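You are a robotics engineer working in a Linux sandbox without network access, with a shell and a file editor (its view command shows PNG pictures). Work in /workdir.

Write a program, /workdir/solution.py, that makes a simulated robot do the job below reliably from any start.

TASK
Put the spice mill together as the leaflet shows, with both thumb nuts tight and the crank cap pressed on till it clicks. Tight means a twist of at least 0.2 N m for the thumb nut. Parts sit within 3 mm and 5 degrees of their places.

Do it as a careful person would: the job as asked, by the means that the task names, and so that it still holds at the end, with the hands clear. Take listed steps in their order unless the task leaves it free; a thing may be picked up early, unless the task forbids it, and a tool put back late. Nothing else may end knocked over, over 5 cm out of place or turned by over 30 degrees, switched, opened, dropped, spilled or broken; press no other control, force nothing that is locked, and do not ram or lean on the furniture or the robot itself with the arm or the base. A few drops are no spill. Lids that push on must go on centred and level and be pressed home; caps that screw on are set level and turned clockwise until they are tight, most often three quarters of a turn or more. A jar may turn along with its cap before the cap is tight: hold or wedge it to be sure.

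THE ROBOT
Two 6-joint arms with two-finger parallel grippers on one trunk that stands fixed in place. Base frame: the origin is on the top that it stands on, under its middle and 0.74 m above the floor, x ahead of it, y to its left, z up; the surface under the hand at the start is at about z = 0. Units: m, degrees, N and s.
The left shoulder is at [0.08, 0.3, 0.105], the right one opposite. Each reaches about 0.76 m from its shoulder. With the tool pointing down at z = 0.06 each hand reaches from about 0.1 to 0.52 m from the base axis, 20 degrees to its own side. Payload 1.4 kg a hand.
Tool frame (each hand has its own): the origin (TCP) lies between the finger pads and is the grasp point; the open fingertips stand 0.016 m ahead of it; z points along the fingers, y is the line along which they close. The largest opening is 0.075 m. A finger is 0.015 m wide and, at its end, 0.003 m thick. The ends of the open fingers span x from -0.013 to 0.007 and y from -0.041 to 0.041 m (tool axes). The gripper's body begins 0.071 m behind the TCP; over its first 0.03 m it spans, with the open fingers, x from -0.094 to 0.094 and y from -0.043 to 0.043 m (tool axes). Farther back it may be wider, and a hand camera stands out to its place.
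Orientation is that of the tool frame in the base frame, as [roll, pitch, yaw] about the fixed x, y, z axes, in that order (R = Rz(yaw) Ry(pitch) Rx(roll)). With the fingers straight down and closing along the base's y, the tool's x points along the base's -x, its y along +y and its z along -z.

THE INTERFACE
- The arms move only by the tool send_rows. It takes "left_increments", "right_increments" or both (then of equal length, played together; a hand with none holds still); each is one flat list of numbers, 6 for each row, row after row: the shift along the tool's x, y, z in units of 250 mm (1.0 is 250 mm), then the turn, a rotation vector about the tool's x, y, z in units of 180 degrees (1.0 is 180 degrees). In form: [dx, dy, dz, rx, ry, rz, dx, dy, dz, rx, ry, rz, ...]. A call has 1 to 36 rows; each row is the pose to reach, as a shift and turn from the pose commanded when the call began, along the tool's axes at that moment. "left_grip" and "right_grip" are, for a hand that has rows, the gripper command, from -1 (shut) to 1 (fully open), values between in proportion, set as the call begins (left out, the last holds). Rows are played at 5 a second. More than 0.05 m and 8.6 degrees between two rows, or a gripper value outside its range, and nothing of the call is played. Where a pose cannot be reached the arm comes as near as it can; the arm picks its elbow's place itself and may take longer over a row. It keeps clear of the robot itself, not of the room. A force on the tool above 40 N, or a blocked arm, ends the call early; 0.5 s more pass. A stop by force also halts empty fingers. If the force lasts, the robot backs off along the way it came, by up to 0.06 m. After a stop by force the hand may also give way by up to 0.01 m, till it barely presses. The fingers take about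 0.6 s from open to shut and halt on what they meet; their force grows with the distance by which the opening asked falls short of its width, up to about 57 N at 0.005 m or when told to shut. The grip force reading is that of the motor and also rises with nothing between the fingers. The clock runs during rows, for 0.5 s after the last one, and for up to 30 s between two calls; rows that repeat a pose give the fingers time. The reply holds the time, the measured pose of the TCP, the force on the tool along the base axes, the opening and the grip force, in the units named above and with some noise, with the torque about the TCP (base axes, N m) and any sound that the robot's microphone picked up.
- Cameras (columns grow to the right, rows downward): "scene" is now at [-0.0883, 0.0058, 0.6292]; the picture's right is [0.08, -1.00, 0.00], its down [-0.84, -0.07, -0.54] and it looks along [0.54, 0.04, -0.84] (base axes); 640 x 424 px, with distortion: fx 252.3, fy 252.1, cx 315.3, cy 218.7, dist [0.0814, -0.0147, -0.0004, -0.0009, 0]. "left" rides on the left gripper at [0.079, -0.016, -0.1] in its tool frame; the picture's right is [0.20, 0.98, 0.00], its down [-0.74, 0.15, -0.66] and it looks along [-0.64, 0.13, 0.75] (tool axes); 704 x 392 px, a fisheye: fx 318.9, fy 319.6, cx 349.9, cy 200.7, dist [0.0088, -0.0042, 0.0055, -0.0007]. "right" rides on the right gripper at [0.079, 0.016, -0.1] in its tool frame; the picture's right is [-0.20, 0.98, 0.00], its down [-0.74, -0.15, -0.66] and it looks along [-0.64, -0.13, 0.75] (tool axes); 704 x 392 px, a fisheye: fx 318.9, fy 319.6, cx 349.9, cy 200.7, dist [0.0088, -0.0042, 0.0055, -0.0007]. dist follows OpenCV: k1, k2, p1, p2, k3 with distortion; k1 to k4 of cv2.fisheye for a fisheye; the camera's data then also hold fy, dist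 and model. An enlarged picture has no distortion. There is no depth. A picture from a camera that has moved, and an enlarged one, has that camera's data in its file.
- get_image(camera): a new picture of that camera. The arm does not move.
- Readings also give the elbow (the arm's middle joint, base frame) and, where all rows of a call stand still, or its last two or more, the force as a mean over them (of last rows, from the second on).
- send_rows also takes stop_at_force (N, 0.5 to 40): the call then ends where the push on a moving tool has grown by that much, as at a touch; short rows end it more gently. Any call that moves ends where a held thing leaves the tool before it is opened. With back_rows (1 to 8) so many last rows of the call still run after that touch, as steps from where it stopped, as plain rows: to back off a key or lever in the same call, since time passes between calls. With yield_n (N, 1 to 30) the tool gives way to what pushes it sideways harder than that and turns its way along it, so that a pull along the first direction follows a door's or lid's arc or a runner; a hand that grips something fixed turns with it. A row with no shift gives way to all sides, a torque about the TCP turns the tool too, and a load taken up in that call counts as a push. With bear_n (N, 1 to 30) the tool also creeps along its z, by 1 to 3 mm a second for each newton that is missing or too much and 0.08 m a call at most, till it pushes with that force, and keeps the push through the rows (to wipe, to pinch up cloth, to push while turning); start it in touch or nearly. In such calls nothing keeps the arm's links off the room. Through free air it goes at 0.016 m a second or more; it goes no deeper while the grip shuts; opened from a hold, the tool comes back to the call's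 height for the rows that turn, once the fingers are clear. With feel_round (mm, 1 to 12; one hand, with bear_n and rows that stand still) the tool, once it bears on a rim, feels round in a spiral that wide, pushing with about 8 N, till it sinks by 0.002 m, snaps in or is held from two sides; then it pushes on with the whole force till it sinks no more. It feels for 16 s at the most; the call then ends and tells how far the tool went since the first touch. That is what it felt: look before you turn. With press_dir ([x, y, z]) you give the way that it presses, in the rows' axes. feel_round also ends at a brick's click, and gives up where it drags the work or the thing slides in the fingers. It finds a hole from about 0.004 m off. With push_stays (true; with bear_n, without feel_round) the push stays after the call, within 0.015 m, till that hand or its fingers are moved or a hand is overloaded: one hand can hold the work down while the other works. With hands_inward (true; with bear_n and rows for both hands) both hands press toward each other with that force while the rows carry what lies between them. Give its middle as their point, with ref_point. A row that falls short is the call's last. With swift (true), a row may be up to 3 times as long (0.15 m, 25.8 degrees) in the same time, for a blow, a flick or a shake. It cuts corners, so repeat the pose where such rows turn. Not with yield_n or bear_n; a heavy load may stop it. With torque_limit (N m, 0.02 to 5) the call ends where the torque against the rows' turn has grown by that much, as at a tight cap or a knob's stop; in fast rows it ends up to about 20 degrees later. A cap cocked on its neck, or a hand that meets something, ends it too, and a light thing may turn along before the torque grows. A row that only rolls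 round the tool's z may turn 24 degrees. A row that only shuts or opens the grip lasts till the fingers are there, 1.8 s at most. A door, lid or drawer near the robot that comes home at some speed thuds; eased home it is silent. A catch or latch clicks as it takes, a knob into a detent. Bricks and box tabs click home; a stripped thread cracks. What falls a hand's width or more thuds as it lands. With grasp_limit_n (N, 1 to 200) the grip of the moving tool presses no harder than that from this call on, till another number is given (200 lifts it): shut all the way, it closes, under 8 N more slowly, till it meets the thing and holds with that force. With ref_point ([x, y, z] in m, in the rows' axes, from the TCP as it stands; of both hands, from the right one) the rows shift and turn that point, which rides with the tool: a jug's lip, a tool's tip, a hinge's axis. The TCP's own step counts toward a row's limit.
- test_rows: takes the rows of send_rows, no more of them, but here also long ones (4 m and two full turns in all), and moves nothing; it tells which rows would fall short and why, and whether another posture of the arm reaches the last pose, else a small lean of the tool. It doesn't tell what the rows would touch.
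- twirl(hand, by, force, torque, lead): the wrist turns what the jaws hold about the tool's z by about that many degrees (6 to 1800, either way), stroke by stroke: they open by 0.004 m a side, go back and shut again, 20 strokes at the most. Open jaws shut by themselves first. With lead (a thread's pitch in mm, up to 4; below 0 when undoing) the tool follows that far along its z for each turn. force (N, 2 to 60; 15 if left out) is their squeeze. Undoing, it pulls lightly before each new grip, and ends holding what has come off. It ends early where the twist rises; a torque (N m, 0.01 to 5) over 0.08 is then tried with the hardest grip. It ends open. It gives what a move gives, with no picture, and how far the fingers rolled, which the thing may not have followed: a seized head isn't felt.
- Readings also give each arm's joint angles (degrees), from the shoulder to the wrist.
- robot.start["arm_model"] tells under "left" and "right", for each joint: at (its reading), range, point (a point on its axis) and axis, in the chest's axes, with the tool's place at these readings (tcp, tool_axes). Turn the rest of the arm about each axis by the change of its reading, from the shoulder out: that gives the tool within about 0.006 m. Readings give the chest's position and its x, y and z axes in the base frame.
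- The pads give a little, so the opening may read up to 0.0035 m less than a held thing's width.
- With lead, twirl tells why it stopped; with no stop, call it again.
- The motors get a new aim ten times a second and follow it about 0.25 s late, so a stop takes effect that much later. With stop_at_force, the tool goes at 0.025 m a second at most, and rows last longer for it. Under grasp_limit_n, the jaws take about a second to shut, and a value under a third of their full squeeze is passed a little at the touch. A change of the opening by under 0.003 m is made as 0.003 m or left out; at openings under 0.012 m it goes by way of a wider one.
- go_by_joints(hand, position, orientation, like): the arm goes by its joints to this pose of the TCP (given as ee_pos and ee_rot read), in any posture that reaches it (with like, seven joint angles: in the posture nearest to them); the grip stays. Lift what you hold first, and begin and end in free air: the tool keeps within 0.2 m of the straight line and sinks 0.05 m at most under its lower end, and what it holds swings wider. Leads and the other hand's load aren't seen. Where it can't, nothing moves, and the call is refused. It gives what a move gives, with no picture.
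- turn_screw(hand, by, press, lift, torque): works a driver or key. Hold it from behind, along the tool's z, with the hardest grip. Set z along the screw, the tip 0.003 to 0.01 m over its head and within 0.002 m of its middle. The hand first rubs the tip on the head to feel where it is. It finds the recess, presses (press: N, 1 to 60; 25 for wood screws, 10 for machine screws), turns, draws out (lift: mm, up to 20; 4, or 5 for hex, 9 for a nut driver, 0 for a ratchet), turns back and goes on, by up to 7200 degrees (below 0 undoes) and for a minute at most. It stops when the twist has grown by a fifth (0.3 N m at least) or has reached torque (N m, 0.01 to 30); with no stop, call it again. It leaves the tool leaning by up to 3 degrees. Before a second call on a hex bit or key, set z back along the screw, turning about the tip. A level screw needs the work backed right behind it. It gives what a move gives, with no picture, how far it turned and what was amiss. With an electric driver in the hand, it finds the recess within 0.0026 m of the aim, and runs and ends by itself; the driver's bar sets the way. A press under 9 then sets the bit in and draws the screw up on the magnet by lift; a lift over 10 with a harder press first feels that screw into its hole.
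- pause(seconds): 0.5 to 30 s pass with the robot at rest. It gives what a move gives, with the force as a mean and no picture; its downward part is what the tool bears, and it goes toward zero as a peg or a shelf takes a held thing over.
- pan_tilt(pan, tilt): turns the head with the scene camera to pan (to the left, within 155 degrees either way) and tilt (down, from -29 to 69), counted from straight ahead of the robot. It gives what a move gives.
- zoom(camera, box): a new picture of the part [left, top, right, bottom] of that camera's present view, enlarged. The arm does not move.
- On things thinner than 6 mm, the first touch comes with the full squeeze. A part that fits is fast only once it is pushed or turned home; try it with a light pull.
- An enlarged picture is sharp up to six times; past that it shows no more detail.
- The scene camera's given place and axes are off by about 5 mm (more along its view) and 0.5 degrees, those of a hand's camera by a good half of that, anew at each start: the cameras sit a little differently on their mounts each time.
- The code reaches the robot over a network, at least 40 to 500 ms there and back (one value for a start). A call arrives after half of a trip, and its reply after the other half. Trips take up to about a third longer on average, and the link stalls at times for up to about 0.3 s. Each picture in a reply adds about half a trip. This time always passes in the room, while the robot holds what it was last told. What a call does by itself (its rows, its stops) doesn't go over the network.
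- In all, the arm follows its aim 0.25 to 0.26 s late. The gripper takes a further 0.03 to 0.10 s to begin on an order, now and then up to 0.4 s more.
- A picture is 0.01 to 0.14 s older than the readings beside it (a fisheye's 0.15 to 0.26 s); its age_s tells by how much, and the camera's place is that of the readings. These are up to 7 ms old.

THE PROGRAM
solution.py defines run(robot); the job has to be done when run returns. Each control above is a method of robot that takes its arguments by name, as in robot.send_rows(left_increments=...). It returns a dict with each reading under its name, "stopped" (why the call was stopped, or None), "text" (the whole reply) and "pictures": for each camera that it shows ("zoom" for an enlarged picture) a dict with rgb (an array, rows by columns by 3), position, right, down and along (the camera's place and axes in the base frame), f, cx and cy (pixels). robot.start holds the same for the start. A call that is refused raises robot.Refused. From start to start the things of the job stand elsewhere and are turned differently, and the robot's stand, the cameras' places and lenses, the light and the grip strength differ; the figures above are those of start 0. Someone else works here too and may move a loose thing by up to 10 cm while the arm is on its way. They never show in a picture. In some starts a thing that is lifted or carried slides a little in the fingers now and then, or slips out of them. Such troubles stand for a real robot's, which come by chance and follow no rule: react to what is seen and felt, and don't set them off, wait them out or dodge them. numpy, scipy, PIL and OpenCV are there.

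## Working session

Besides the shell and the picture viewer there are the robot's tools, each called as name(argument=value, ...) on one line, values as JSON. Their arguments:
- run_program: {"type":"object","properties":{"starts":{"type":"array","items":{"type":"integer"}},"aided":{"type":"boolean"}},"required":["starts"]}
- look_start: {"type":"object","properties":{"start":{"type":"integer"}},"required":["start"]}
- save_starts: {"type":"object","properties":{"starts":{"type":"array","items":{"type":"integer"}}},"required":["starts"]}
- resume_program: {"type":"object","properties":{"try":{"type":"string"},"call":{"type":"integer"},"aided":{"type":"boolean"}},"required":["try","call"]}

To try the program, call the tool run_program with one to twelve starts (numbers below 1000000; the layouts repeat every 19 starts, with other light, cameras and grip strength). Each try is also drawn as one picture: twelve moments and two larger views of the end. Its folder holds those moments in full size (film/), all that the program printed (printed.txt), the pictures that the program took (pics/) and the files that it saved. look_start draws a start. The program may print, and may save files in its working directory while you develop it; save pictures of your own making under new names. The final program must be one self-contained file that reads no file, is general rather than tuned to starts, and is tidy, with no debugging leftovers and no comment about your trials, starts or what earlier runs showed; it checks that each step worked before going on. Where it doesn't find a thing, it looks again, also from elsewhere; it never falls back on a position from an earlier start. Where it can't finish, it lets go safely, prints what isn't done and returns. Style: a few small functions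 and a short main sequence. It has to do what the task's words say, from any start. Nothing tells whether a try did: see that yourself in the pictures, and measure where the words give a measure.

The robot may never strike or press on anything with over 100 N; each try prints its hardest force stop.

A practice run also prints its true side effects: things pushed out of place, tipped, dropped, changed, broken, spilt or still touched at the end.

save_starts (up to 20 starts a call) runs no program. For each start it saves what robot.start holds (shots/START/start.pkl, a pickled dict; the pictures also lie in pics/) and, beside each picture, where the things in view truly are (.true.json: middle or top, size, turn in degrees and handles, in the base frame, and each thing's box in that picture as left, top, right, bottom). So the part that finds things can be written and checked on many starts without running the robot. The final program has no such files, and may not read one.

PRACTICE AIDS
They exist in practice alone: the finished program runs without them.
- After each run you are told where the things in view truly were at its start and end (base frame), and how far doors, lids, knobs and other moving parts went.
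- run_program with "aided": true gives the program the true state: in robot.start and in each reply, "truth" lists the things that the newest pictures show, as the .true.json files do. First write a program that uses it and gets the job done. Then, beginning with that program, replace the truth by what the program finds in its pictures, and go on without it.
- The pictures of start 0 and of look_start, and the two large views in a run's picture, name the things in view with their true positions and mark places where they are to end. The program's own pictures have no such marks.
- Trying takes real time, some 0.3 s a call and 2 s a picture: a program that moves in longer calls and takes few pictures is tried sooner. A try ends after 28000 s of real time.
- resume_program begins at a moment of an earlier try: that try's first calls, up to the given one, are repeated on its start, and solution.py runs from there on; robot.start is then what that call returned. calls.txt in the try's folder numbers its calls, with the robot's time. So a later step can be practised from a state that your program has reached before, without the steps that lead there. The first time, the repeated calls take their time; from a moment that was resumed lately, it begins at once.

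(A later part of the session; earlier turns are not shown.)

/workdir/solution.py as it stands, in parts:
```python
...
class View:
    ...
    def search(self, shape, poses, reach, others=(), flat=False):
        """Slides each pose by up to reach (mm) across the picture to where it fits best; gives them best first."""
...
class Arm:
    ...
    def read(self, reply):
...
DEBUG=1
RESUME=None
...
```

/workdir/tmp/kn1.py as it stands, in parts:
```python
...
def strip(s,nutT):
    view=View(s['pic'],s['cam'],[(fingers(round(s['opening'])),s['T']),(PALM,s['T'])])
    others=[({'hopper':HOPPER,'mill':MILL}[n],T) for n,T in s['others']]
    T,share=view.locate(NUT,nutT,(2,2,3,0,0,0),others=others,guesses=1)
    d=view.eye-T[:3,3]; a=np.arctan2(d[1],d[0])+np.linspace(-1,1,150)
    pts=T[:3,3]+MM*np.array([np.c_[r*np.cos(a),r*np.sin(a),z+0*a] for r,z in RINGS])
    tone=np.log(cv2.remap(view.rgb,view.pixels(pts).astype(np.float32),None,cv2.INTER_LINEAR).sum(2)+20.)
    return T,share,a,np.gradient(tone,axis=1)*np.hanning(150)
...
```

```bash
cd /workdir; cat mk.sh; wc -l src/*; cat exp/common.py; cat src/a_head.py
```

```text
#!/bin/bash
cd /workdir
export LC_ALL=C
cat src/[a-z]*_*.py exp/common.py "$@" > /workdir/solution.py
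   21 src/a_head.py
   42 src/b_geo.py
   51 src/c_kin.py
  111 src/d_shape.py
  170 src/e_parts.py
  149 src/f_view.py
   99 src/fa_survey.py
  197 src/g_arm.py
  140 src/h_plan.py
  260 src/i_bench.py
  327 src/j_handle.py
  296 src/k_steps.py
 1863 total


import pickle,time
DEBUG=1
RESUME=None
np.set_printoptions(precision=2,suppress=True,linewidth=200)
SN=[0]
say=print
LOG=open('log.txt','w')
def print(*a,**k): say(*a,**k,file=LOG,flush=True)
def snap(v,items,tag):
    im=v.rgb[...,::-1].copy()
    for shape,T,others in items:
        p,uv,n=v.edges(shape,T,others,most=1500)
        if len(uv):
            o,t=v.match(uv,n,1.5)
            for u,tt in zip(uv,t): cv2.circle(im,tuple(int(x) for x in u*16),14,(0,255,0) if tt>.3 else (0,0,255),-1,cv2.LINE_AA,4)
    SN[0]+=1; cv2.imwrite(f'd{SN[0]:03d}_{tag}.jpg',im); return f'#{SN[0]}'
NAME={'mill drawer':0,'ring burr':1,'burr spindle':2,'brass hopper':3,'thumb nut':4,'mill crank':6,'crank cap':7}
def tpose(t):
    n=t['name']; c=t['centre']; T=pose((c[0],c[1],max(t['foot_top_z'][0],0)),z=t['yaw'])
    if n=='mill drawer': return T@pose(z=90)@pose((-0.034,0,0))
    if n in('ring burr',): return T@pose(z=90)
    if n=='burr spindle': return T@pose(z=90)
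    if n=='mill crank': return T@pose((-0.0355,0,0))
    if n=='leaflet': return T@pose(z=90)@pose((-0.096,0,0))
    return T
def show_truth(b,*names):
    r=b.robot.get_image(camera='scene')
    for t in r.get('truth',[]):
        if t['name'] in names: print('TRUTH',t['name'],apply(inv(b.mill.T),t['centre'])*1000,t['yaw'],t.get('tilt'),t['foot_top_z'])
def report(b):
    for t in (b.mill,b.block,b.leaflet,*b.parts):
        if t.T is None: print('  ',t.name,'MISSING'); continue
        near=[x for x in b.robot.truth.values() if t.name.split()[-1] in x['name'] and t.name!='mill' and (t.name!='crank' or 'cap' not in x['name'])]
        x=min(near,key=lambda x:norm(tpose(x)[:2,3]-t.T[:2,3])) if near else None
        print('  ',t.name,t.T[:3,3]*1000,round(heading(t.T)),apart(tpose(x),t.T,(0,0,0)) if x else '')
class Tap:
    def __init__(s,robot,n=0): s.r=robot; s.n=n; s.start=robot.start; s.Refused=robot.Refused; s.truth={}; s.t=0
    def __getattr__(s,k):
        f=getattr(s.r,k)
        def g(**kw):
            s.n+=1; r=f(**kw); s.last=r; s.t=r.get('time',s.t)
            for x in r.get('truth',[]): s.truth[x['name']+(str(np.round(x['centre'],2)) if x['name']=='thumb nut' else '')]=x
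            t=r['text']
            if r.get('stopped'): print('   STOP',s.n,r['stopped'])
            for l in t.split('\n'):
                if not l.startswith(('time','left_','right_','chest','head pan','taken','stops so far','left joints allow','right joints allow')) and l!=r.get('stopped') and 'f, cx and cy' not in l: print('   NOTE',s.n,k,l[:300],{x:r[x] for x in r if not x.startswith(('time','left_','right_','chest','head','text','stopped','pictures','truth','left joints','right joints'))})
            return r
        return g
def save(b,tag):
    st=dict(n=b.robot.n,things=[{k:v for k,v in vars(t).items() if k in('T','fitted','lost_at')} for t in (b.mill,b.block,b.leaflet,*b.parts)],
      arms=[{k:(b.parts.index(v) if k=='part' and v else v.data if k=='lens' else {} if k=='reply' else v) for k,v in vars(a).items() if k!='robot'} for a in b.arms],
      rest={k:v for k,v in vars(b).items() if isinstance(v,(np.ndarray,int,float,bool))})
    pickle.dump(st,open(f'ck_{tag}.pkl','wb')); print('CHECKPOINT',tag,b.robot.n,'t',b.robot.t)
def load(robot,run,tag):
    import glob
    st=pickle.load(open(glob.glob(f'/workdir/runs/{run}*/ck_{tag}.pkl')[0],'rb'))
    global Arm
    keep=Arm; Arm=lambda *a:None
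    b=Bench(Tap(robot,st['n'])); Arm=keep; vars(b).update({k:v for k,v in st['rest'].items() if k!='last_seen'})
    for t,d in zip((b.mill,b.block,b.leaflet,*b.parts),st['things']): vars(t).update(d)
    b.arms=[]
    for d in st['arms']:
        a=Arm.__new__(Arm); a.sounds=''; a.width=0; a.asked=75; a.mishaps=[]; vars(a).update(d); a.robot=b.robot; a.lens=View(d['lens'],a.mount); a.part=None if d['part'] is None else b.parts[d['part']]; b.arms.append(a)
    return b

LAG=open('lag.txt','w')
def laglog(a,before,aims):
    import sys
    say(sys._getframe(2).f_code.co_name,a.side,a.part.name.replace(' ','_') if a.part else '-',*np.r_[before,a.motors,a.aim-a.offset,a.force].round(2),file=LAG,flush=True)

def bias(b,arm,part,tag,T0=None):
    T0=part.T if T0 is None else T0
    v=arm.look(apply(part.T,part.shape.middle),part.shape.radius+4*MM)
    T,s=v.locate(part.shape,part.T,(6,6,6,1,1,1),others=b.blinds(part,v))
    m0,m=apply(T0,part.shape.middle),apply(T,part.shape.middle); ray=unit(m0-v.eye)
    print(f'  BIAS {tag} {part.name} {s:.2f} along {(m-m0)@ray/MM:.2f} of {norm(m0-v.eye)/MM:.0f}',(m-m0)/MM,'in tool',apply(inv(arm.T),m)/MM)

def nut_truth(b,arm,nut):
    arm.look(apply(nut.T,nut.shape.middle),0.03)
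    ts=[t for t in b.robot.last.get('truth',[]) if t['name']=='thumb nut' and norm(np.array(t['centre'])-nut.T[:3,3])<0.04]
    return ts and (ts[0]['centre'][2],ts[0]['yaw'],ts[0].get('tilt'))

def keep_view(b,view,part,spot):
    pickle.dump(dict(data=view.data,T=view.T,blinds=[(next((k for k,v in globals().items() if v is s),None),T) for s,T in view.blinds],part=b.parts.index(part),PT=part.T,spot=spot,truth=b.robot.last.get('truth')),open(f'view_{b.robot.n}.pkl','wb'))
import dataclasses
import functools
import itertools
import math

import cv2
import numpy as np
from scipy.ndimage import grey_erosion, grey_opening
from scipy.optimize import least_squares
from scipy.spatial import ConvexHull
from scipy.spatial.transform import Rotation

MM = 0.001
ALL_ROUND = tuple(range(0, 360, 15))
inv, norm = np.linalg.inv, np.linalg.norm


class Trouble(Exception):
    """A step that did not work out."""
```

```bash
cd /workdir; grep -n "DEBUG\|RESUME\|Tap\|say(" src/*.py | cut -c1-220
```

```text
src/f_view.py:142:        if DEBUG and best[1] > found[1] + 0.03: print(f'   twisted {found[1]:.2f} {best[1]:.2f} {self.merit(shape, best, others) - self.merit(shape, found, others):.2f}', heading(inv(found[0]) @ best[0]
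src/fa_survey.py:69:        if DEBUG and fallen: print(f'     {thing.name} {-T[2, :3]} share {fits[-1][1]:.2f} merit {view.merit(shape, fits[-1], others):.2f} heading {heading(fits[-1][0]):.0f}')
src/fa_survey.py:93:            if DEBUG > 1 or DEBUG and fallen: print(f'    {thing.name} {-T[2, :3]} share {share:.2f} shown {shown / max(covered.sum(), 1):.2f} filled {filled:.2f} of patch {explained:.2f}')
src/g_arm.py:18:        if DEBUG: self.reply = reply
src/g_arm.py:65:            if DEBUG: before = self.motors
src/g_arm.py:67:            if DEBUG: laglog(self, before, aims)
src/g_arm.py:118:            if DEBUG > 1: print('   settle', apart(self.T, T, point), 'want', change, end=' ')
src/g_arm.py:124:            if DEBUG > 1: print('got', self.motors - before)
src/g_arm.py:182:        if DEBUG: print('mount', self.name, untwist(inv(self.T) @ T) / UNITS, round(share, 2))
src/h_plan.py:137:    if DEBUG and best[0] < 0: print('route margin', best[0])
src/i_bench.py:59:            if DEBUG: print('mill', share, T[:2, 3], heading(T))
src/i_bench.py:84:            if DEBUG: print('  patch', TABLE[patch].mean(0)[:2], patch.sum(), thing and thing.name, snap(close, [(thing.shape, T, known)] if thing else [], 'patch'))
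src/i_bench.py:100:            if DEBUG: print('  spindle', share)
src/i_bench.py:107:        if DEBUG: print('leaflet', share, T[:2, 3], heading(T))
src/i_bench.py:124:            if DEBUG: print(f'  check {thing.name} shown {shown:.2f} share {share:.2f}')
src/i_bench.py:157:            if DEBUG: print('  inspect', part.name, round(share, 2), round(lean(T)), apply(T, part.shape.middle) / MM, snap(view, [(part.shape, T, others)], 'inspect')); keep_view(self, view, part, mid
src/i_bench.py:173:        if DEBUG: print('  mill patch', patch is not None and patch.sum())
src/i_bench.py:209:        if DEBUG: print(f'  sight {share:.2f}', apart(arm.T, self.mill.T @ inv(T) @ arm.T, (0, 0, 0)), snap(view, [(shape, T, self.blinds(self.mill, view, *but))], 'sight'))
src/i_bench.py:241:        if DEBUG: print('calib', x, 'rms', np.sqrt((misfit(x)[:-15] ** 2).mean()))
src/i_bench.py:255:        if DEBUG: print(f'  spot {part.name} {share:.2f}', apart(part.T, T, (0, 0, 0)), snap(view, [(part.shape, T, others)], 'spot'))
src/j_handle.py:18:    if DEBUG: print(f'  hold {part.name} {arm.opening:.1f} {arm.reply.get(arm.name + "_grasp_force")}N {share:.2f}', untwist(inv(arm.T) @ T @ inv(arm.hold)) / UNITS, apply(inv(arm.T) @ T, part.shape.mi
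src/j_handle.py:50:    if DEBUG: print('   far', apart(arm.T, over(30), (0, 0, 0)))
src/j_handle.py:53:    if DEBUG: print('   near', apart(arm.T, over(5), (0, 0, 0)))
src/j_handle.py:57:    if DEBUG: print('   at', apart(arm.T, part.T @ plan.tool, (0, 0, 0)), arm.force)
src/j_handle.py:165:    if DEBUG: print('reach', round(np.max(tables), 1), k, TILTS[i], ALL_ROUND[j])
src/j_handle.py:224:    if DEBUG and plan.arm: print('turn', part.name, fall.down, round(plan.ease, 1), plan.arm.name, 'tilts', round(180 - lean(plan.start @ plan.tool)), round(180 - lean(plan.T @ plan.tool)), 'lean', ro
src/j_handle.py:237:    if DEBUG and direct.arm: print('plan', part.name, round(direct.ease, 1), direct.arm.name + str(round(direct.width)), round(180 - lean(direct.tool)), round(heading(direct.tool @ pose(y=180))))
src/j_handle.py:238:    if DEBUG and relay.arm: print('relay', round(relay.ease, 1), relay.arm.name, part.name, relay.width, round(180 - lean(relay.tool)), relay.T[:2, 3], round(heading(relay.T)))
src/j_handle.py:267:        if DEBUG: print('  align', error)
src/j_handle.py:283:        if DEBUG: print('   advance', round(before - step, 1), apart(T, arm.T @ arm.hold, (0, 0, 0)), arm.force)
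src/j_handle.py:286:            if DEBUG: print('   shake', apart(T, arm.T @ arm.hold, (0, 0, 0)), arm.force)
src/j_handle.py:306:        if DEBUG: print('   dip', peck, apart(moved(target, z=touch), arm.T @ arm.hold, point), arm.force)
src/j_handle.py:309:            if DEBUG: print('   dip shake', apart(moved(target, z=touch), arm.T @ arm.hold, point), arm.force)
src/j_handle.py:324:    if DEBUG: print('  confirm', part.name, seen, error)
src/j_handle.py:325:    if DEBUG: bias(bench, arm, part, 'seat', seat)
src/k_steps.py:42:        if DEBUG: print('  poke', x, apart(knob @ plan.tool, arm.T, (0, 0, 0)), arm.force)
src/k_steps.py:44:    if DEBUG: print('  poke', apart(knob @ plan.tool, arm.T, (0, 0, 0)), arm.force)
src/k_steps.py:97:    if DEBUG: print('swing', [(round(float(o[0]), 1), o[1].name, *o[2:]) for o in options if o[0] > 0])
src/k_steps.py:112:    if DEBUG: print(f'    ribs {share:.2f}', apart(bench.mill.T @ nut.seat, nut.T, (0, 0, 0))[:3], round(arm.opening, 1), end='')
src/k_steps.py:128:        if DEBUG: print(' turned', round(np.angle(after @ before.conj(), deg=True) / RIBS, 1), round(abs(after @ before.conj()) / norm(after) / norm(before), 2))
src/k_steps.py:176:    if DEBUG: print('  hex', np.array([f[1] for f in fits]), apart(spindle.T, T, (0, 0, 0)), snap(view, [(TIP, T, others)], 'hex'))
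src/k_steps.py:197:    if DEBUG: show_truth(bench, 'mill crank', 'burr spindle')
src/k_steps.py:211:        if DEBUG: print('  press', force, apart(seat, arm.T @ arm.hold, (0, 0, 0)), arm.force)
src/k_steps.py:215:    if DEBUG: bench.sight(arm); bias(bench, arm, cap, 'seat', seat); show_truth(bench, 'mill crank', 'burr spindle', 'crank cap')
src/k_steps.py:229:        if DEBUG: print('  pointing', heading(inv(seat) @ crank.T)); show_truth(bench, 'mill crank')
src/k_steps.py:253:    if DEBUG: report(bench); save(bench, 'wake')
src/k_steps.py:260:    if DEBUG: save(bench, str(bench.parts.index(part)))
src/k_steps.py:278:            if DEBUG: say(bench.robot.n, str(trouble)[:90], '' if isinstance(trouble, Trouble) else __import__('traceback').format_exc()[-900:])
src/k_steps.py:286:    if DEBUG: robot = Tap(robot)
src/k_steps.py:291:    if DEBUG and RESUME: steps = steps[1 + sum(part.fitted for part in bench.parts):]
src/k_steps.py:296:    if DEBUG: say([step[0] for step in steps]); show_truth(bench, *NAME)
```

```bash
cd /workdir; cat > mkfinal.py <<'EOF'
"""Builds the tidy solution from src/."""
import glob, re, sys
head = open('src/DOC.txt').read()
parts = []
for f in sorted(glob.glob('src/[a-z]*_*.py')):
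    lines = [l.rstrip() for l in open(f).read().split('\n') if not l.strip().startswith('if DEBUG')]
    parts.append('\n'.join(lines).strip('\n'))
text = head + '\n\n\n'.join(parts) + '\n'
assert not re.search(r'DEBUG|RESUME|Tap\b|say\(', text)
open(sys.argv[1] if len(sys.argv) > 1 else 'solution.py', 'w').write(text)
EOF
printf '"""Assembles the spice mill."""\n' > src/DOC.txt; python3 mkfinal.py tmp/final.py; wc tmp/final.py; sed -n 1,560p tmp/final.py
```

```text
 1815 12204 92117 tmp/final.py
"""Assembles the spice mill."""
import dataclasses
import functools
import itertools
import math

import cv2
import numpy as np
from scipy.ndimage import grey_erosion, grey_opening
from scipy.optimize import least_squares
from scipy.spatial import ConvexHull
from scipy.spatial.transform import Rotation

MM = 0.001
ALL_ROUND = tuple(range(0, 360, 15))
inv, norm = np.linalg.inv, np.linalg.norm


class Trouble(Exception):
    """A step that did not work out."""


# ---------------------------------------------------------------- poses

def pose(p=(0, 0, 0), x=0.0, y=0.0, z=0.0):
    """A 4x4 pose from a position (m) and turns about the fixed x, y, z axes (degrees)."""
    (cx, cy, cz), (sx, sy, sz) = np.cos(np.radians([x, y, z])), np.sin(np.radians([x, y, z]))
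    return np.array([[cz * cy, cz * sy * sx - sz * cx, cz * sy * cx + sz * sx, p[0]],
                     [sz * cy, sz * sy * sx + cz * cx, sz * sy * cx - cz * sx, p[1]],
                     [-sy, cy * sx, cy * cx, p[2]], [0, 0, 0, 1]])


def twist(v):
    """A pose from a shift and a rotation vector."""
    T = pose(v[:3])
    T[:3, :3] = cv2.Rodrigues(np.array(v[3:], float))[0]
    return T


def untwist(T):
    return np.r_[T[:3, 3], Rotation.from_matrix(T[:3, :3]).as_rotvec()]


def apply(T, points):
    return np.asarray(points) @ T[:3, :3].T + T[:3, 3]


def heading(T):
    return np.degrees(np.arctan2(T[1, 0], T[0, 0]))


def lean(T):
    return np.degrees(np.arccos(np.clip(T[2, 2], -1, 1)))


def level(T, point=(0, 0, 0)):
    """A level frame at a point that rides on a pose, with the same heading."""
    return pose(apply(T, point), z=heading(T))


def unit(v):
    return v / np.maximum(norm(v, axis=-1, keepdims=True), 1e-12)


# ---------------------------------------------------------------- arm kinematics (side: 1 left, -1 right)

WRIST_TO_TOOL = pose((-0.044, 0, -0.1663), y=180)
LOW, HIGH = np.array([-148, -88, 22, -88, 2, -118]), np.array([173, 118, 175, 88, 178, 118])


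def arm_frames(side, q):
    """The frames of the upper arm, the forearm and the wrist."""
    upper = pose((0.06, 0.3 * side, 0.105), z=-side * q[0]) @ pose((0.02, 0, 0), y=q[1])
    fore = upper @ pose((0, 0, 0.264), y=q[2] - 90)
    return upper, fore, fore @ pose((0.245, 0, 0.06), y=q[3] - 90)


def forward(side, q):
    return arm_frames(side, q)[2] @ pose((0, 0, -0.074), x=side * (q[4] - 90)) @ pose(z=side * q[5]) @ WRIST_TO_TOOL


def limbs(side, q):
    """Points inside the arm, which is about 45 mm thick round each of them."""
    upper, fore, wrist = arm_frames(side, q)
    return np.vstack([apply(upper, np.linspace((0, 0, 0.15), (0, 0, 0.264), 3)), apply(wrist, ((0, 0, -0.06), (0.05, 0, -0.06))),
                      apply(fore, np.linspace((0.03, 0, 0.05), (0.245, 0, 0.06), 6))])


def inverse(side, T):
    wrist = T @ inv(WRIST_TO_TOOL)
    x, y, z = wrist[:3, 3] - (0.06, 0.3 * side, 0.105)
    swing = np.arctan2(y, x)
    R = pose(z=-np.degrees(swing)) @ wrist
    pitch, tip, roll = np.arctan2(R[0, 2], R[2, 2]), np.arcsin(-R[1, 2]), np.arctan2(R[1, 0], R[1, 1])
    r, z = np.hypot(x, y) - 0.02 + 0.074 * np.sin(pitch), z + 0.074 * np.cos(pitch)
    d, upper, fore = np.hypot(r, z), 0.264, np.hypot(0.245, 0.06)
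    shoulder = np.arctan2(r, z) - np.arccos(np.clip((upper ** 2 + d ** 2 - fore ** 2) / (2 * upper * d), -1, 1))
    elbow = np.arccos(np.clip((d ** 2 - upper ** 2 - fore ** 2) / (2 * upper * fore), -1, 1)) + np.arctan2(0.06, 0.245)
    return np.degrees([-side * swing, shoulder, elbow, np.pi + pitch - shoulder - elbow, np.pi / 2 + side * tip, side * roll])


def apart(A, B, point):
    """From pose A to pose B: the shift of a point that rides on them (mm) and the turn (degrees), in base axes."""
    return np.r_[(apply(B, point) - apply(A, point)) / MM, np.degrees(untwist(B @ inv(A))[3:])]


def jacobian(side, q, point):
    return np.array([apart(forward(side, q), forward(side, q + 0.01 * d), point) for d in np.eye(6)]).T / 0.01


def hand_down(p, yaw=0.0, tilt=0.0):
    """A tool pose with the fingers pointing down, tilted towards the heading yaw."""
    return pose(p, z=yaw) @ pose(y=180 - tilt)


# ---------------------------------------------------------------- shapes (sizes in mm)

def box(xs, ys, zs):
    return np.array([(x, y, z) for x in xs for y in ys for z in zs]) * MM


def bevelled(xs, ys, zs, bevel):
    return np.vstack([box(*(np.array([xs, ys, zs]) + np.outer(1 - axis, (bevel, -bevel)))) for axis in np.eye(3)])


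def lathe(*profile, at=(0, 0), sides=36):
    """Corners of a body of revolution (or a prism with few sides) from (radius, height) pairs."""
    a = np.arange(sides) * 2 * np.pi / sides
    return np.vstack([np.c_[at[0] + r * np.cos(a), at[1] + r * np.sin(a), z + 0 * a] for r, z in profile]) * MM


def rod(radius, low, high, at=(0, 0)):
    return lathe((radius, low), (radius, high), at=at)


def hexagon(flats, low, high):
    return lathe((flats / 3 ** 0.5, low), (flats / 3 ** 0.5, high), sides=6)


def span(planes, points, rays, grow):
    """Where along the rays they enter and leave a convex body, grown by a margin."""
    slope = rays @ planes[:, :3].T
    t = (grow - planes[:, 3] - points @ planes[:, :3].T) / np.where(abs(slope) < 1e-12, 1e-12, slope)
    return np.where(slope < 0, t, -np.inf).max(1), np.where(slope < 0, np.inf, t).min(1)


def skin(corners, pitch):
    """Points all over a convex body, about a pitch (mm) apart."""
    points = []
    for a, b, c in corners[ConvexHull(corners).simplices]:
        n = int(max(norm(b - a), norm(c - a), norm(c - b)) / MM / pitch) + 1
        points += [a + (b - a) * i / n + (c - a) * j / n for i in range(n + 1) for j in range(n + 1 - i)]
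    points = np.array(points)[np.argsort(-norm(points - corners.mean(0), axis=1))]
    return points[np.unique((points / MM / pitch).round(), axis=0, return_index=True)[1]]


class Shape:
    """Convex bodies with convex holes, and sample points along all their edges."""

    def __init__(self, bodies, holes=(), pitch=1.5, creases=True, rough=0.0):
        self.pieces, self.corners, self.rough = bodies, np.vstack(bodies), rough
        self.middle = (self.corners.min(0) + self.corners.max(0)) / 2
        self.radius = norm(self.corners - self.middle, axis=1).max()
        self.small = self.radius < 35 * MM
        self.bodies, self.holes, edges = [], [], []
        for k, corners in enumerate([*bodies, *holes]):
            hull, solid = ConvexHull(corners), k < len(bodies)
            (self.bodies if solid else self.holes).append(np.unique(hull.equations.round(7), axis=0))
            for face, slot in zip(*np.nonzero(hull.neighbors > np.arange(hull.nsimplex)[:, None])):
                n1, n2 = hull.equations[[face, hull.neighbors[face, slot]], :3]
                a, b = corners[np.delete(hull.simplices[face], slot)]
                sharp, count = creases and n1 @ n2 < 0.6, max(1, round(norm(b - a) / MM / pitch))
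                if sharp or (solid and n1 @ n2 < 0.99999):
                    edges += [np.r_[a + (b - a) * (i + 0.5) / count, unit(b - a), n1, n2, sharp] for i in range(count)]
        self.edges = np.array(edges)

    def cloud(self):
        return np.vstack([skin(corners, 9) for corners in self.pieces])

    def heights(self, T):
        return apply(T, self.corners)[:, 2]

    def grounded(self, R):
        """The pose in which the shape, so turned, stands on the table with its middle over the origin."""
        return pose((*-apply(R, self.middle)[:2], -self.heights(R).min())) @ R

    def hides(self, points, eye, margin=-0.1):
        """Which of the points (in the shape's frame) the shape, grown by a margin (mm), hides from the eye."""
        rays, start, hidden = eye - points, np.zeros(len(points)), np.zeros(len(points), bool)
        for planes in self.holes:
            enter, leave = span(planes, points, rays, 0.2 * MM)
            start = np.where((enter < 0) & (leave > start), leave, start)
        for planes in self.bodies:
            enter, leave = span(planes, points, rays, margin * MM)
            hidden |= np.maximum(enter, start) < np.minimum(leave, 1)
        return hidden

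    def outline(self, T, eye, others=()):
        """Points and directions (in the shape's frame) of the edges that the eye sees."""
        e, own_eye = self.edges, apply(inv(T), eye)
        rays = own_eye - e[:, :3]
        e = e[(e[:, 12] > 0) | ((rays * e[:, 6:9]).sum(1) * (rays * e[:, 9:12]).sum(1) < 0)]
        e = e[~self.hides(e[:, :3], own_eye)]
        for shape, S in others:
            e = e[~shape.hides(apply(inv(S) @ T, e[:, :3]), apply(inv(S), eye), 0.5)]
        return e[:, :3], e[:, 3:6]


@functools.cache
def fingers(opening):
    """Both fingers in the tool frame, from cuts given as z, back, front, thickness and the pad's set-back."""
    cuts = [(15.5, -5.6, 6.5, 2.8, 0), (-11.1, -28.9, 6.7, 7.4, 0.7), (-30, -44.9, 7.6, 14.2, 2.5), (-58, -75, 12, 25, 2.5)]
    rings = [np.array([(back, set_back, z), (front, 0, z), (front, thick, z)]) + (0, opening / 2, 0)
             for z, back, front, thick, set_back in cuts]
    return Shape([np.vstack(pair) * (MM, side * MM, MM) for side in (1, -1) for pair in zip(rings, rings[1:])], creases=False)


@functools.cache
def palm(side, opening):
    """The gripper's body, the slider that one finger carries, and the roots of the fingers."""
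    half = opening / 2
    return Shape([box((-95, 4), (-50, 50), (-100, -71)), box((0, 23), side * np.array([half - 40, half + 20]), (-90, -71)),
                  *[box((-75, 12), way * np.array([half + 2.5, half + 25]), (-78, -58)) for way in (1, -1)]], pitch=50)


# ---------------------------------------------------------------- the things on the table

STUDS = [(50.9, -50.9), (-50.9, 50.9)]
LABEL = apply(pose((-67.7 * MM, 0, 67.6 * MM), y=2.5), box((0, 0.01), (-35.2, 35.2), (-13.5, 0)))
MILL = Shape([box((-67.7, 67.7), (-67.7, 67.7), (9.7, 73.2)), box((-75.6, 75.6), (-75.6, 75.6), (0, 9.7)),
              box((-12.2, 12.2), (-97.5, 97.5), (0, 2)),
              *[lathe((2.9, 73.2), (2.9, 91.4), (2.1, 93), at=at, sides=16) for at in STUDS]],
             [hexagon(45.1, 60.4, 73.2), rod(5.3, 60.39, 60.4), box((-67.7, 20), (-29.5, 29.5), (9.7, 46.3)), LABEL], pitch=2.5)
DRAWER = Shape([bevelled((3, 93.3), (-28.6, 28.6), (0, 33.3), 1.4), bevelled((-3, 3), (-32.6, 32.6), (0, 39.3), 1.3),
                apply(pose((-3 * MM, 0, 20.3 * MM), y=-90), lathe((4.9, 0), (8.85, 8), (8.85, 16.1), (5.6, 18.1)))],
               [box((6.4, 89.9), (-25.2, 25.2), (2.8, 33.3))], pitch=2)
RING = Shape([hexagon(44.05, 0, 25.3)], [rod(17.7, 25.29, 25.3), rod(13.5, 0, 0.01)])
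SPINDLE = Shape([rod(5, 0, 8), lathe((12.4, 8), (7.2, 31.8)), rod(6, 31.8, 90), hexagon(8, 90, 100.8),
                 lathe((3.3, 100.8), (3.3, 109), (2.3, 110))], pitch=1)
HOPPER = Shape([np.vstack([box((-83, 83), (-11.9, 11.9), (0, 2.9)), box((-5, 5), (-35.4, 35.4), (0, 2.9))]),
                lathe((29.9, 2.9), (33.9, 48.1)), rod(10.55, 47.6, 63.1)],
               [rod(3.9, 0, 2.9, (72.1, 0)), rod(3.9, 0, 2.9, (-72.1, 0)), rod(6.2, 63.09, 63.1)], pitch=2)
NUT = Shape([lathe((8.2, 4), (12.75, 4.9), (12.75, 16.3), (12, 17.6)), rod(8.15, 0, 4)],
            [rod(3.25, 17.59, 17.6), rod(3.25, 0, 0.01)], pitch=1, rough=0.25)
RIBS, RIB_RINGS = 24, [(12.75, 11), (12.75, 14), (12.6, 16.3), (12.3, 17), (11.5, 17.6), (10.5, 17.6)]
CRANK = Shape([rod(9.97, 0, 10.95), box((0, 78.5), (-5.9, 5.9), (0.6, 4.3)),
               lathe((5.8, 4.3), (10.4, 13.7), (10.4, 27.6), (6, 32.7), at=(70, 0))],
              [apply(pose(z=30), hexagon(8.6, 10.94, 10.95))], pitch=1)
CAP = Shape([lathe((8.9, 0), (8.9, 12.8), (7.3, 16), (4, 17.8), (0.5, 18.3))], [rod(3.8, 0, 0.01)], pitch=1)
BLOCK = Shape([box((-30, 30), (-30, 30), (0, 16))], pitch=2)
PANELS = [((-200, 200), (14, 285)), ((-200, 0), (14, 106)), ((-100, 100), (106, 285)), ((0, 200), (106, 196)), ((-200, 0), (196, 285))]
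LEAFLET = Shape([apply(pose(y=32), box((0, 0.5), (-210, 210), (0, 313)))],
                [apply(pose(y=32), box((-0.01, 0), *panel)) for panel in PANELS], pitch=5)
ROBOT = Shape([box((-50, 50), (-50, 50), (0, 65)), box((-35, 35), (-35, 35), (65, 125)), box((-50, 18), (-20, 20), (125, 300)),
               *[box(xs, (y - half, y + half), (0, z)) for y in (300, -300) for xs, half, z in (((15, 92), 105, 8), ((10, 118), 48, 150))]],
              pitch=50)
TIP = Shape(SPINDLE.pieces[3:], pitch=0.5)
TOWER = Shape([*MILL.pieces[:3], *[corners + (0, 0, 0.0732) for corners in HOPPER.pieces[1:]],
               *[corners + (0, 0, 0.052) for corners in SPINDLE.pieces[2::2]]], [LABEL])
TOP, WALL = box((-900, 900), (-900, 900), (-99, 0)), box((395, 500), (-900, 900), (0, 900))
MAST = box((-110, -10), (-25, 25), (300, 600))
SHOULDER, UPPER_ARM, LIMB = box((5, 124), (-54, 54), (0, 150)), box((-32, 32), (-32, 32), (0, 264)), box(*[(-50, 50)] * 3)
HAND, DRAWER_LANE = box((-95, 96), (-50, 50), (-260, 16)), box((-222, -75), (-64, 64), (0, 50))


PADS, FINGERTIPS = pose((-1.5 * MM, 0, 10.5 * MM)), box((-5.6, 6.5), (0,), (15.5,))


@dataclasses.dataclass(eq=False)
class Grip:
    """A way to hold an upright part (mm, degrees)."""
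    width: float                  # between the fingers
    tips: float                   # how low on the part the fingertips reach
    shift: float = 0              # along the part's x
    headings: tuple = ALL_ROUND   # of the hand on the part
    fits: bool = True             # good for fitting the part, not just for moving it

    def tool(self, heading, tilt):
        """The tool's pose in the part's frame."""
        height = self.tips + 5 * math.cos(math.radians(tilt)) + 7 * math.sin(math.radians(tilt))
        return hand_down((self.shift * MM, 0, height * MM), heading, tilt) @ inv(PADS)


@dataclasses.dataclass(eq=False)
class Fall:
    """A way in which a fallen part lies, and the turn that brings it nearer to upright (in its frame; mm, degrees)."""
    down: tuple                   # the way down, as it lies
    then: tuple                   # the way down after the turn
    at: tuple                     # where the fingers take it; they close along the axis of the turn
    width: float                  # between the fingers
    play: int = 16                # how much of the turn may be left to the part's weight

    @property
    def angle(self):
        return np.degrees(np.arccos(unit(np.array(self.down)) @ unit(np.array(self.then))))

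    def turned(self, angle):
        """The part's attitude after so many degrees of the turn."""
        y, z, R = unit(np.cross(self.down, self.then)), -unit(np.array(self.down)), np.eye(4)
        R[:3, :3] = np.cross(y, z), y, z
        return pose(y=-angle) @ R

    def tool(self, way, tilt):
        """The tool's pose in the part's frame, one way round or the other."""
        return pose(np.array(self.at) * MM) @ inv(self.turned(0)) @ hand_down((0, 0, 0), 90 + 90 * way, way * tilt) @ inv(PADS)


@dataclasses.dataclass(eq=False)
class Thing:
    """Something on the table, with its pose. The other fields tell how a part is handled (mm, degrees)."""
    name: str
    shape: Shape
    turns: int = 1                # in how many turned positions it is the same
    warm: bool = True             # of wood or brass
    seat: np.ndarray = None       # its place in the mill's frame
    entry: tuple = (0, 0, 0)      # from the seat to where it is clear of the mill
    grips: list = ()
    falls: list = ()
    swing: int = 0                # how far the hand must be free to turn at the seat
    T: np.ndarray = None
    lost_at: np.ndarray = None    # set from when it is missed till it has been seen from close by
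    fitted: bool = False

    def alike(self, T):
        """The poses that come to the same as T."""
        return [T @ pose(z=turn) for turn in range(0, 360, 360 // self.turns)]


def new_parts():
    def seat(x, y, z, turn=0):
        return pose(np.array([x, y, z]) * MM, z=turn)
    foot, head, x, y = (0, 0, -1), (0, 0, 1), (1, 0, 0), (0, 1, 0)
    return [
        Thing("drawer", DRAWER, 1, True, seat(-119, 0, 9.7), (-52, 0, 0),
              [Grip(65, 9, 0, (0, 180)), Grip(57, 9, 39, (0, 180)), Grip(27.5, 15, -7.3, (90, 270)),
               Grip(57, 9, 80, (0, 180), False), Grip(3.4, 20, 91.6, (90, 270), False)],
              [Fall(x, foot, (0, 0, 20), 65, 8), Fall((0.07, 0, 1), x, (0, 0, 19), 65, 0),
               *[Fall((0.045, side, 0), x, (0, -8 * side, 19.6), 39.3, 0) for side in (1, -1)]]),
        Thing("ring burr", RING, 6, False, seat(0, 0, 60.2), (0, 0, 13), [Grip(44, 15.5, 0, ALL_ROUND[::4])],
              [Fall(y, foot, (0, 0, 14), 50.5), Fall(head, y, (0, 0, 11), 50.5, 8)]),
        Thing("spindle", SPINDLE, 24, False, seat(0, 0, 52), (0, 0, 34), [Grip(12, 66)], [Fall((1, 0, 0.078), foot, (-3, 0, 72), 12)]),
        Thing("hopper", HOPPER, 2, True, seat(0, 0, 73.2, -45), (0, 0, 90), [Grip(21, 50)],
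              [Fall((roll, 1, -0.115), foot, (0, 0, 58.5), 21) for roll in (0, 0.17, -0.17)]),
        *[Thing("thumb nut", NUT, 24, True, seat(*at, 76.6), (0, 0, 18), [Grip(26, 4.5)],
                [Fall(x, foot, (0, 0, 11.5), 26), Fall(head, x, (0, 0, 7), 26, 8), Fall((0.73, 0, -0.68), foot, (0, 0, 11.5), 26)]) for at in STUDS],
        Thing("crank", CRANK, 1, False, seat(0, 0, 142.3, -90), (0, 0, 20), [Grip(18, 2, -3, (30, 150, 210, 330)), Grip(21, 13, 70, fits=False)],
              [Fall(down, foot, (70, 0, 21), 21) for side in (1, -1) for down in ((0, side, 0), (0.05, side, -0.3))], 60),
        Thing("crank cap", CAP, 24, True, seat(0, 0, 153.4), (0, 0, 9), [Grip(18, 2)],
              [Fall(x, foot, (-1.8, 0, 10.5), 18), Fall(head, x, (-1.8, 0, 7), 18, 8)])]


def standoff(shape, T, tool, above):
    """A tool pose on a shape at T, drawn back till the fingertips are so many mm above the shape."""
    rise = shape.heights(T).max() + above * MM - apply(T @ tool, FINGERTIPS)[:, 2].min()
    return T @ tool @ pose((0, 0, rise / min(-0.3, (T @ tool)[2, 2])))


class Room:
    """Boxes round convex pieces that are given with their poses; none so slim as to pass between the points of a cloud."""

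    def __init__(self, pieces):
        self.frames = np.array([inv(T @ pose((c.min(0) + c.max(0)) / 2))[:3] for T, c in pieces], np.float32)
        self.halves = np.array([np.ptp(c, axis=0).clip((15 * MM, 15 * MM, 0)) / 2 for _, c in pieces], np.float32)

    def gaps(self, T, points):
        """The least distance (mm) from each box to points given in the frame T; below 0 for points inside."""
        frames = self.frames @ T.astype(np.float32)
        beyond = abs(frames[..., :3] @ points.T.astype(np.float32) + frames[..., 3:]) - self.halves[..., None]
        outside = np.sqrt((np.maximum(beyond, 0) ** 2).sum(1).min(1))
        return (outside if outside.all() else np.where(outside > 0, outside, beyond.max(1).min(1))) / MM

    def gap(self, T, points):
        return float(self.gaps(T, points).min())

    def arm_gaps(self, side, q, cloud):
        """The least distance (mm) from each box to an arm and to the points that ride on its tool."""
        return np.minimum(self.gaps(forward(side, q), cloud), self.gaps(np.eye(4), limbs(side, q)) - 45)


def solid(thing):
    """The pieces of a thing for a Room; the leaning leaflet as steps."""
    steps = [box((z * 0.62 - 8, 200), (-215, 215), (0, z + 22)) for z in range(0, 265, 22)]
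    return [(thing.T, corners) for corners in (steps if thing.shape is LEAFLET else thing.shape.pieces)]


@functools.cache
def hand_cloud(side, opening):
    """Points on the fingers (but for their very tips), the gripper and the camera, in the tool frame."""
    reach, camera = max(opening / 2 + 25, 50), -16 * side
    blocks = [box((-75, 15), (-reach, reach), (-71, -58)), box((-95, 15), (-reach, reach), (-100, -71)),
              box((-85, 0), (-40, 40), (-200, -100)), box((15, 96), (camera - 20, camera + 20), (-130, -82))]
    tips = fingers(opening).cloud
    return np.vstack([tips[tips[:, 2] < 12 * MM] - (0, 0, 4 * MM), *[skin(corners, 15) for corners in blocks]])


# ---------------------------------------------------------------- seeing

def camera_pose(picture):
    T = pose(picture["position"])
    T[:3, :3] = Rotation.from_matrix(np.array([picture["right"], picture["down"], picture["along"]]).T).as_matrix()
    return T


class View:
    """A picture with its camera; finds the edges of shapes in it."""

    def __init__(self, picture, T, blinds=()):
        self.data, self.rgb, self.blinds, self.maps = picture, picture["rgb"], list(blinds), {}
        self.T, self.eye, self.f = T, T[:3, 3], picture["f"]
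        self.size = np.array(self.rgb.shape[1::-1])
        tone = np.log(cv2.GaussianBlur(self.rgb.astype(np.float32), (0, 0), 1.0) + 20)
        tone += 0.7 * (tone - tone.mean(2, keepdims=True))
        self.slopes = [cv2.Sobel(tone, -1, dx, 1 - dx, scale=1 / 8) for dx in (1, 0)]
        self.faint = max(0.012, 3 * np.median(norm(self.slopes[0][::4, ::4], axis=2)))

    def pixels(self, points):
        c, k = apply(inv(self.T), points), self.data.get("dist")
        flat = c[..., :2] / np.maximum(c[..., 2:], 1e-4)
        r = norm(flat, axis=-1, keepdims=True) + 1e-9
        if self.data.get("model") == "fisheye":
            flat *= np.arctan(r) / r * np.polyval([*k[3::-1], 1], np.arctan(r) ** 2)
        elif k is not None:
            flat *= np.polyval([k[4], k[1], k[0], 1], np.minimum(r, 2) ** 2)
        return flat * [self.f, self.data.get("fy", self.f)] + [self.data["cx"], self.data["cy"]]

    def inside(self, uv, border=3):
        return ((uv > border) & (uv < self.size - border)).all(-1)

    def box_round(self, point, radius, border=0):
        """A square of the picture that holds a ball, for an enlarged picture."""
        half = np.clip(self.f * radius / norm(point - self.eye), self.size[0] / 12, self.size[1] / 2 - 1)
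        u, v = np.clip(self.pixels(point), half + np.array([border, 0]), self.size - half - (border, 0))
        return [int(x) for x in (u - half, v - half, u + half, v + half)]

    def edges(self, shape, T, others=(), most=500):
        """The shape's edge points that show in the picture, their pixels and their normals there."""
        points, along = shape.outline(T, self.eye, [*self.blinds, *others])
        uv = self.pixels(apply(T, points))
        normal = unit(self.pixels(apply(T, points + along * 1e-4)) - uv)[:, ::-1] * (1, -1)
        keep = np.flatnonzero(self.inside(uv))
        keep = keep[np.linspace(0, len(keep), min(most, len(keep)), endpoint=False).astype(int)]
        return points[keep], uv[keep], normal[keep]

    def contrast(self, uv, normal):
        """How steeply the colour changes across edges with these normals at these pixels."""
        gx, gy = (cv2.remap(g, uv.astype(np.float32), None, cv2.INTER_LINEAR) for g in self.slopes)
        nx, ny = normal[:, 0, None, None], normal[:, 1, None, None]
        return np.maximum(norm(gx * nx + gy * ny, axis=2) - 0.7 * norm(gy * nx - gx * ny, axis=2), 0)

    def match(self, uv, normal, blur):
        """For each edge point, the offset to the likeliest picture edge near it and the trust in that."""
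        offsets = np.arange(-int(3 * blur + 2), int(3 * blur + 3))
        line = uv[:, None] + offsets[:, None] * normal[:, None]
        g = sum(self.contrast(line + s * normal[:, None, ::-1] * (1, -1), normal) for s in (-1.5, 0, 1.5)) / 3
        before, g, after = g[:, :-2], g[:, 1:-1], g[:, 2:]
        place = offsets[1:-1] + np.clip(0.5 * (before - after) / (before + after - 2 * g - 1e-9), -0.5, 0.5)
        trust = ((g > before) & (g >= after)) * g ** 2 / (g ** 2 + self.faint ** 2) * np.exp(-0.5 * (place / blur) ** 2)
        rows, best = np.arange(len(uv)), (trust * np.sqrt(g)).argmax(1)
        return place[rows, best], trust[rows, best]

    def windows(self, step, n):
        """Coarse maps of the edges in eight directions, as windows of n cells to each side."""
        if step not in self.maps:
            across = [norm(self.slopes[0] * math.cos(a) + self.slopes[1] * math.sin(a), axis=2) for a in np.arange(8) * np.pi / 8]
            clean = [cv2.dilate(np.maximum(across[k] - 0.7 * across[k - 4], 0), np.ones((step | 1, step | 1))) for k in range(8)]
            self.maps[step] = np.array([cv2.GaussianBlur((g / (g + 2 * self.faint))[::step, ::step], (0, 0), 0.8) for g in clean])
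        padded = np.pad(self.maps[step], ((0, 0), (n, n + 1), (n, n + 1)))
        return np.lib.stride_tricks.sliding_window_view(padded, (2 * n + 1, 2 * n + 1), (1, 2))

    def search(self, shape, poses, reach, others=(), flat=False):
        """Slides each pose by up to reach (mm) across the picture to where it fits best; gives them best first."""
        scale = self.f * MM / norm(apply(poses[0], shape.middle) - self.eye)
        step = max(1, int(np.ceil(reach * scale / 24)), int(0.6 * scale))
        n, found = int(reach * scale / step) + 1, []
        windows = self.windows(step, n)
        for T in poses:
            points, uv, normal = self.edges(shape, T, others, most=200)
            bins = np.round(np.arctan2(normal[:, 1], normal[:, 0]) * 8 / np.pi).astype(int) % 8
            u, v = np.round(uv / step).astype(int).T
            scores = windows[bins, v, u].sum(0) / max(len(uv), 20)
            middle = apply(T, points.mean(0) if len(points) else shape.middle)
            goal = self.pixels(middle) + (np.array(np.unravel_index(scores.argmax(), scores.shape))[::-1] - n) * step
            ways = np.eye(3)[:2] if flat else np.linalg.svd([middle - self.eye])[2][1:]
            for _ in range(2):
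                here = self.pixels(middle)
                move = np.linalg.lstsq((self.pixels(middle + MM * ways) - here).T / MM, goal - here, rcond=None)[0] @ ways
                middle, T = middle + move, pose(move) @ T
            found.append((scores.max(), T))
        return [T for _, T in sorted(found, key=lambda pair: -pair[0])]

    def fit(self, shape, T, prior, doubt, frame, others=(), slack=2.0):
        """The pose near T that lays the shape's edges on the picture's, and the share of them that agree.

        doubt tells how far the prior pose may be off along (mm) and about (degrees) the axes of the frame."""
        stiffness = 1 / (np.array(doubt) * UNITS + 1e-7)
        scale = MM * self.f / norm(apply(T, shape.middle) - self.eye)
        last = max(1.5, shape.rough * scale)
        for blur in np.r_[np.geomspace(max(2.0, slack * scale), last, 6), last, last]:
            points, uv, normal = self.edges(shape, T, others)
            if len(points) < 12:
                return T, 0.0
            offset, trust = self.match(uv, normal, blur)
            local = apply(inv(frame) @ T, points)
            rates = np.array([((self.pixels(apply(frame @ twist(d * 1e-5), local)) - uv) * normal).sum(1) for d in np.eye(6)]).T / 1e-5
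            step, drift = np.zeros(6), untwist(inv(frame) @ T @ inv(prior) @ frame)
            for _ in range(4):
                weight = np.sqrt(trust / (1 + (2 * (offset - rates @ step) / blur) ** 2) * min(1, 60 / len(uv))) / (0.5 * blur)
                step = np.linalg.lstsq(np.vstack([rates * weight[:, None], np.diag(stiffness)]),
                                       np.r_[offset * weight, -drift * stiffness], rcond=None)[0]
            T = frame @ twist(step) @ inv(frame) @ T
        return T, trust.mean()

    def locate(self, shape, prior, doubt, frame=None, others=(), guesses=12, fits=3):
        """Like fit, but from the best of several guesses within the doubt."""
        frame = level(prior) if frame is None else frame
        spread = np.array(doubt) * UNITS
        poses = [frame @ twist(d * spread) @ inv(frame) @ prior for d in SCATTER[:guesses]]
        reach = 2 * max(doubt[:3]) + 2
        starts = self.search(shape, poses, reach, others, flat=doubt[2] == 0)[:fits] + [prior]
        slack = min(3.0, 0.06 * shape.radius / MM + 0.3)
        results = [self.fit(shape, T, prior, doubt, frame, others, slack) for T in starts]
        return max(results, key=lambda result: result[1])

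    def merit(self, shape, found, others):
        """How good a fit is: by the share of the edges that agree, and by their number."""
        return found[1] + 0.15 * np.log1p(len(self.edges(shape, found[0], others, most=9999)[0]))

    def askew(self, shape, found, prior, doubt, frame, others):
        """A fit, or if it is poor, a clearly better one from a wide search."""
        wide = self.locate(shape, prior, doubt, frame, others, guesses=100, fits=6) if found[1] < 0.62 else found
        return wide if wide[1] > found[1] + 0.05 else found

    def twisted(self, shape, found, others):
        """A fit, or a clearly better one with the shape turned about its own axis."""
        starts = self.search(shape, [found[0] @ pose(z=turn) for turn in range(-39, 40, 3)], 2, others)[:3]
        best = max((self.fit(shape, T, T, (1, 1, 1, 0.5, 0.5, 3), T, others) for T in starts), key=lambda fit: self.merit(shape, fit, others))
        return best if self.merit(shape, best, others) > self.merit(shape, found, others) + 0.05 else found


UNITS = np.repeat([MM, np.pi / 180], 3)
SCATTER = np.vstack([np.zeros(6), np.random.default_rng(0).uniform(-1.2, 1.2, (99, 6))])


# ---------------------------------------------------------------- telling things from the table

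CELL = 2 * MM
TABLE = np.stack([*np.mgrid[0:360, -310:310] * CELL, np.zeros((360, 620))], -1)


def cover(shape, T, eye, margin=0):
    """The cells of the table that a shape hides from the eye, and a margin of cells round them."""
    mask = np.zeros(TABLE.shape[:2], np.uint8)
    for corners in shape.pieces:
        rays = apply(T, corners) - eye
        cells = (eye - TABLE[0, 0] + rays * eye[2] / np.maximum(-rays[:, 2:], 0.02))[:, 1::-1] / CELL
        cv2.fillConvexPoly(mask, cv2.convexHull(cells.round().astype(np.int32)), 1)
    return cv2.dilate(mask, np.ones((2 * margin + 1,) * 2)) > 0
```

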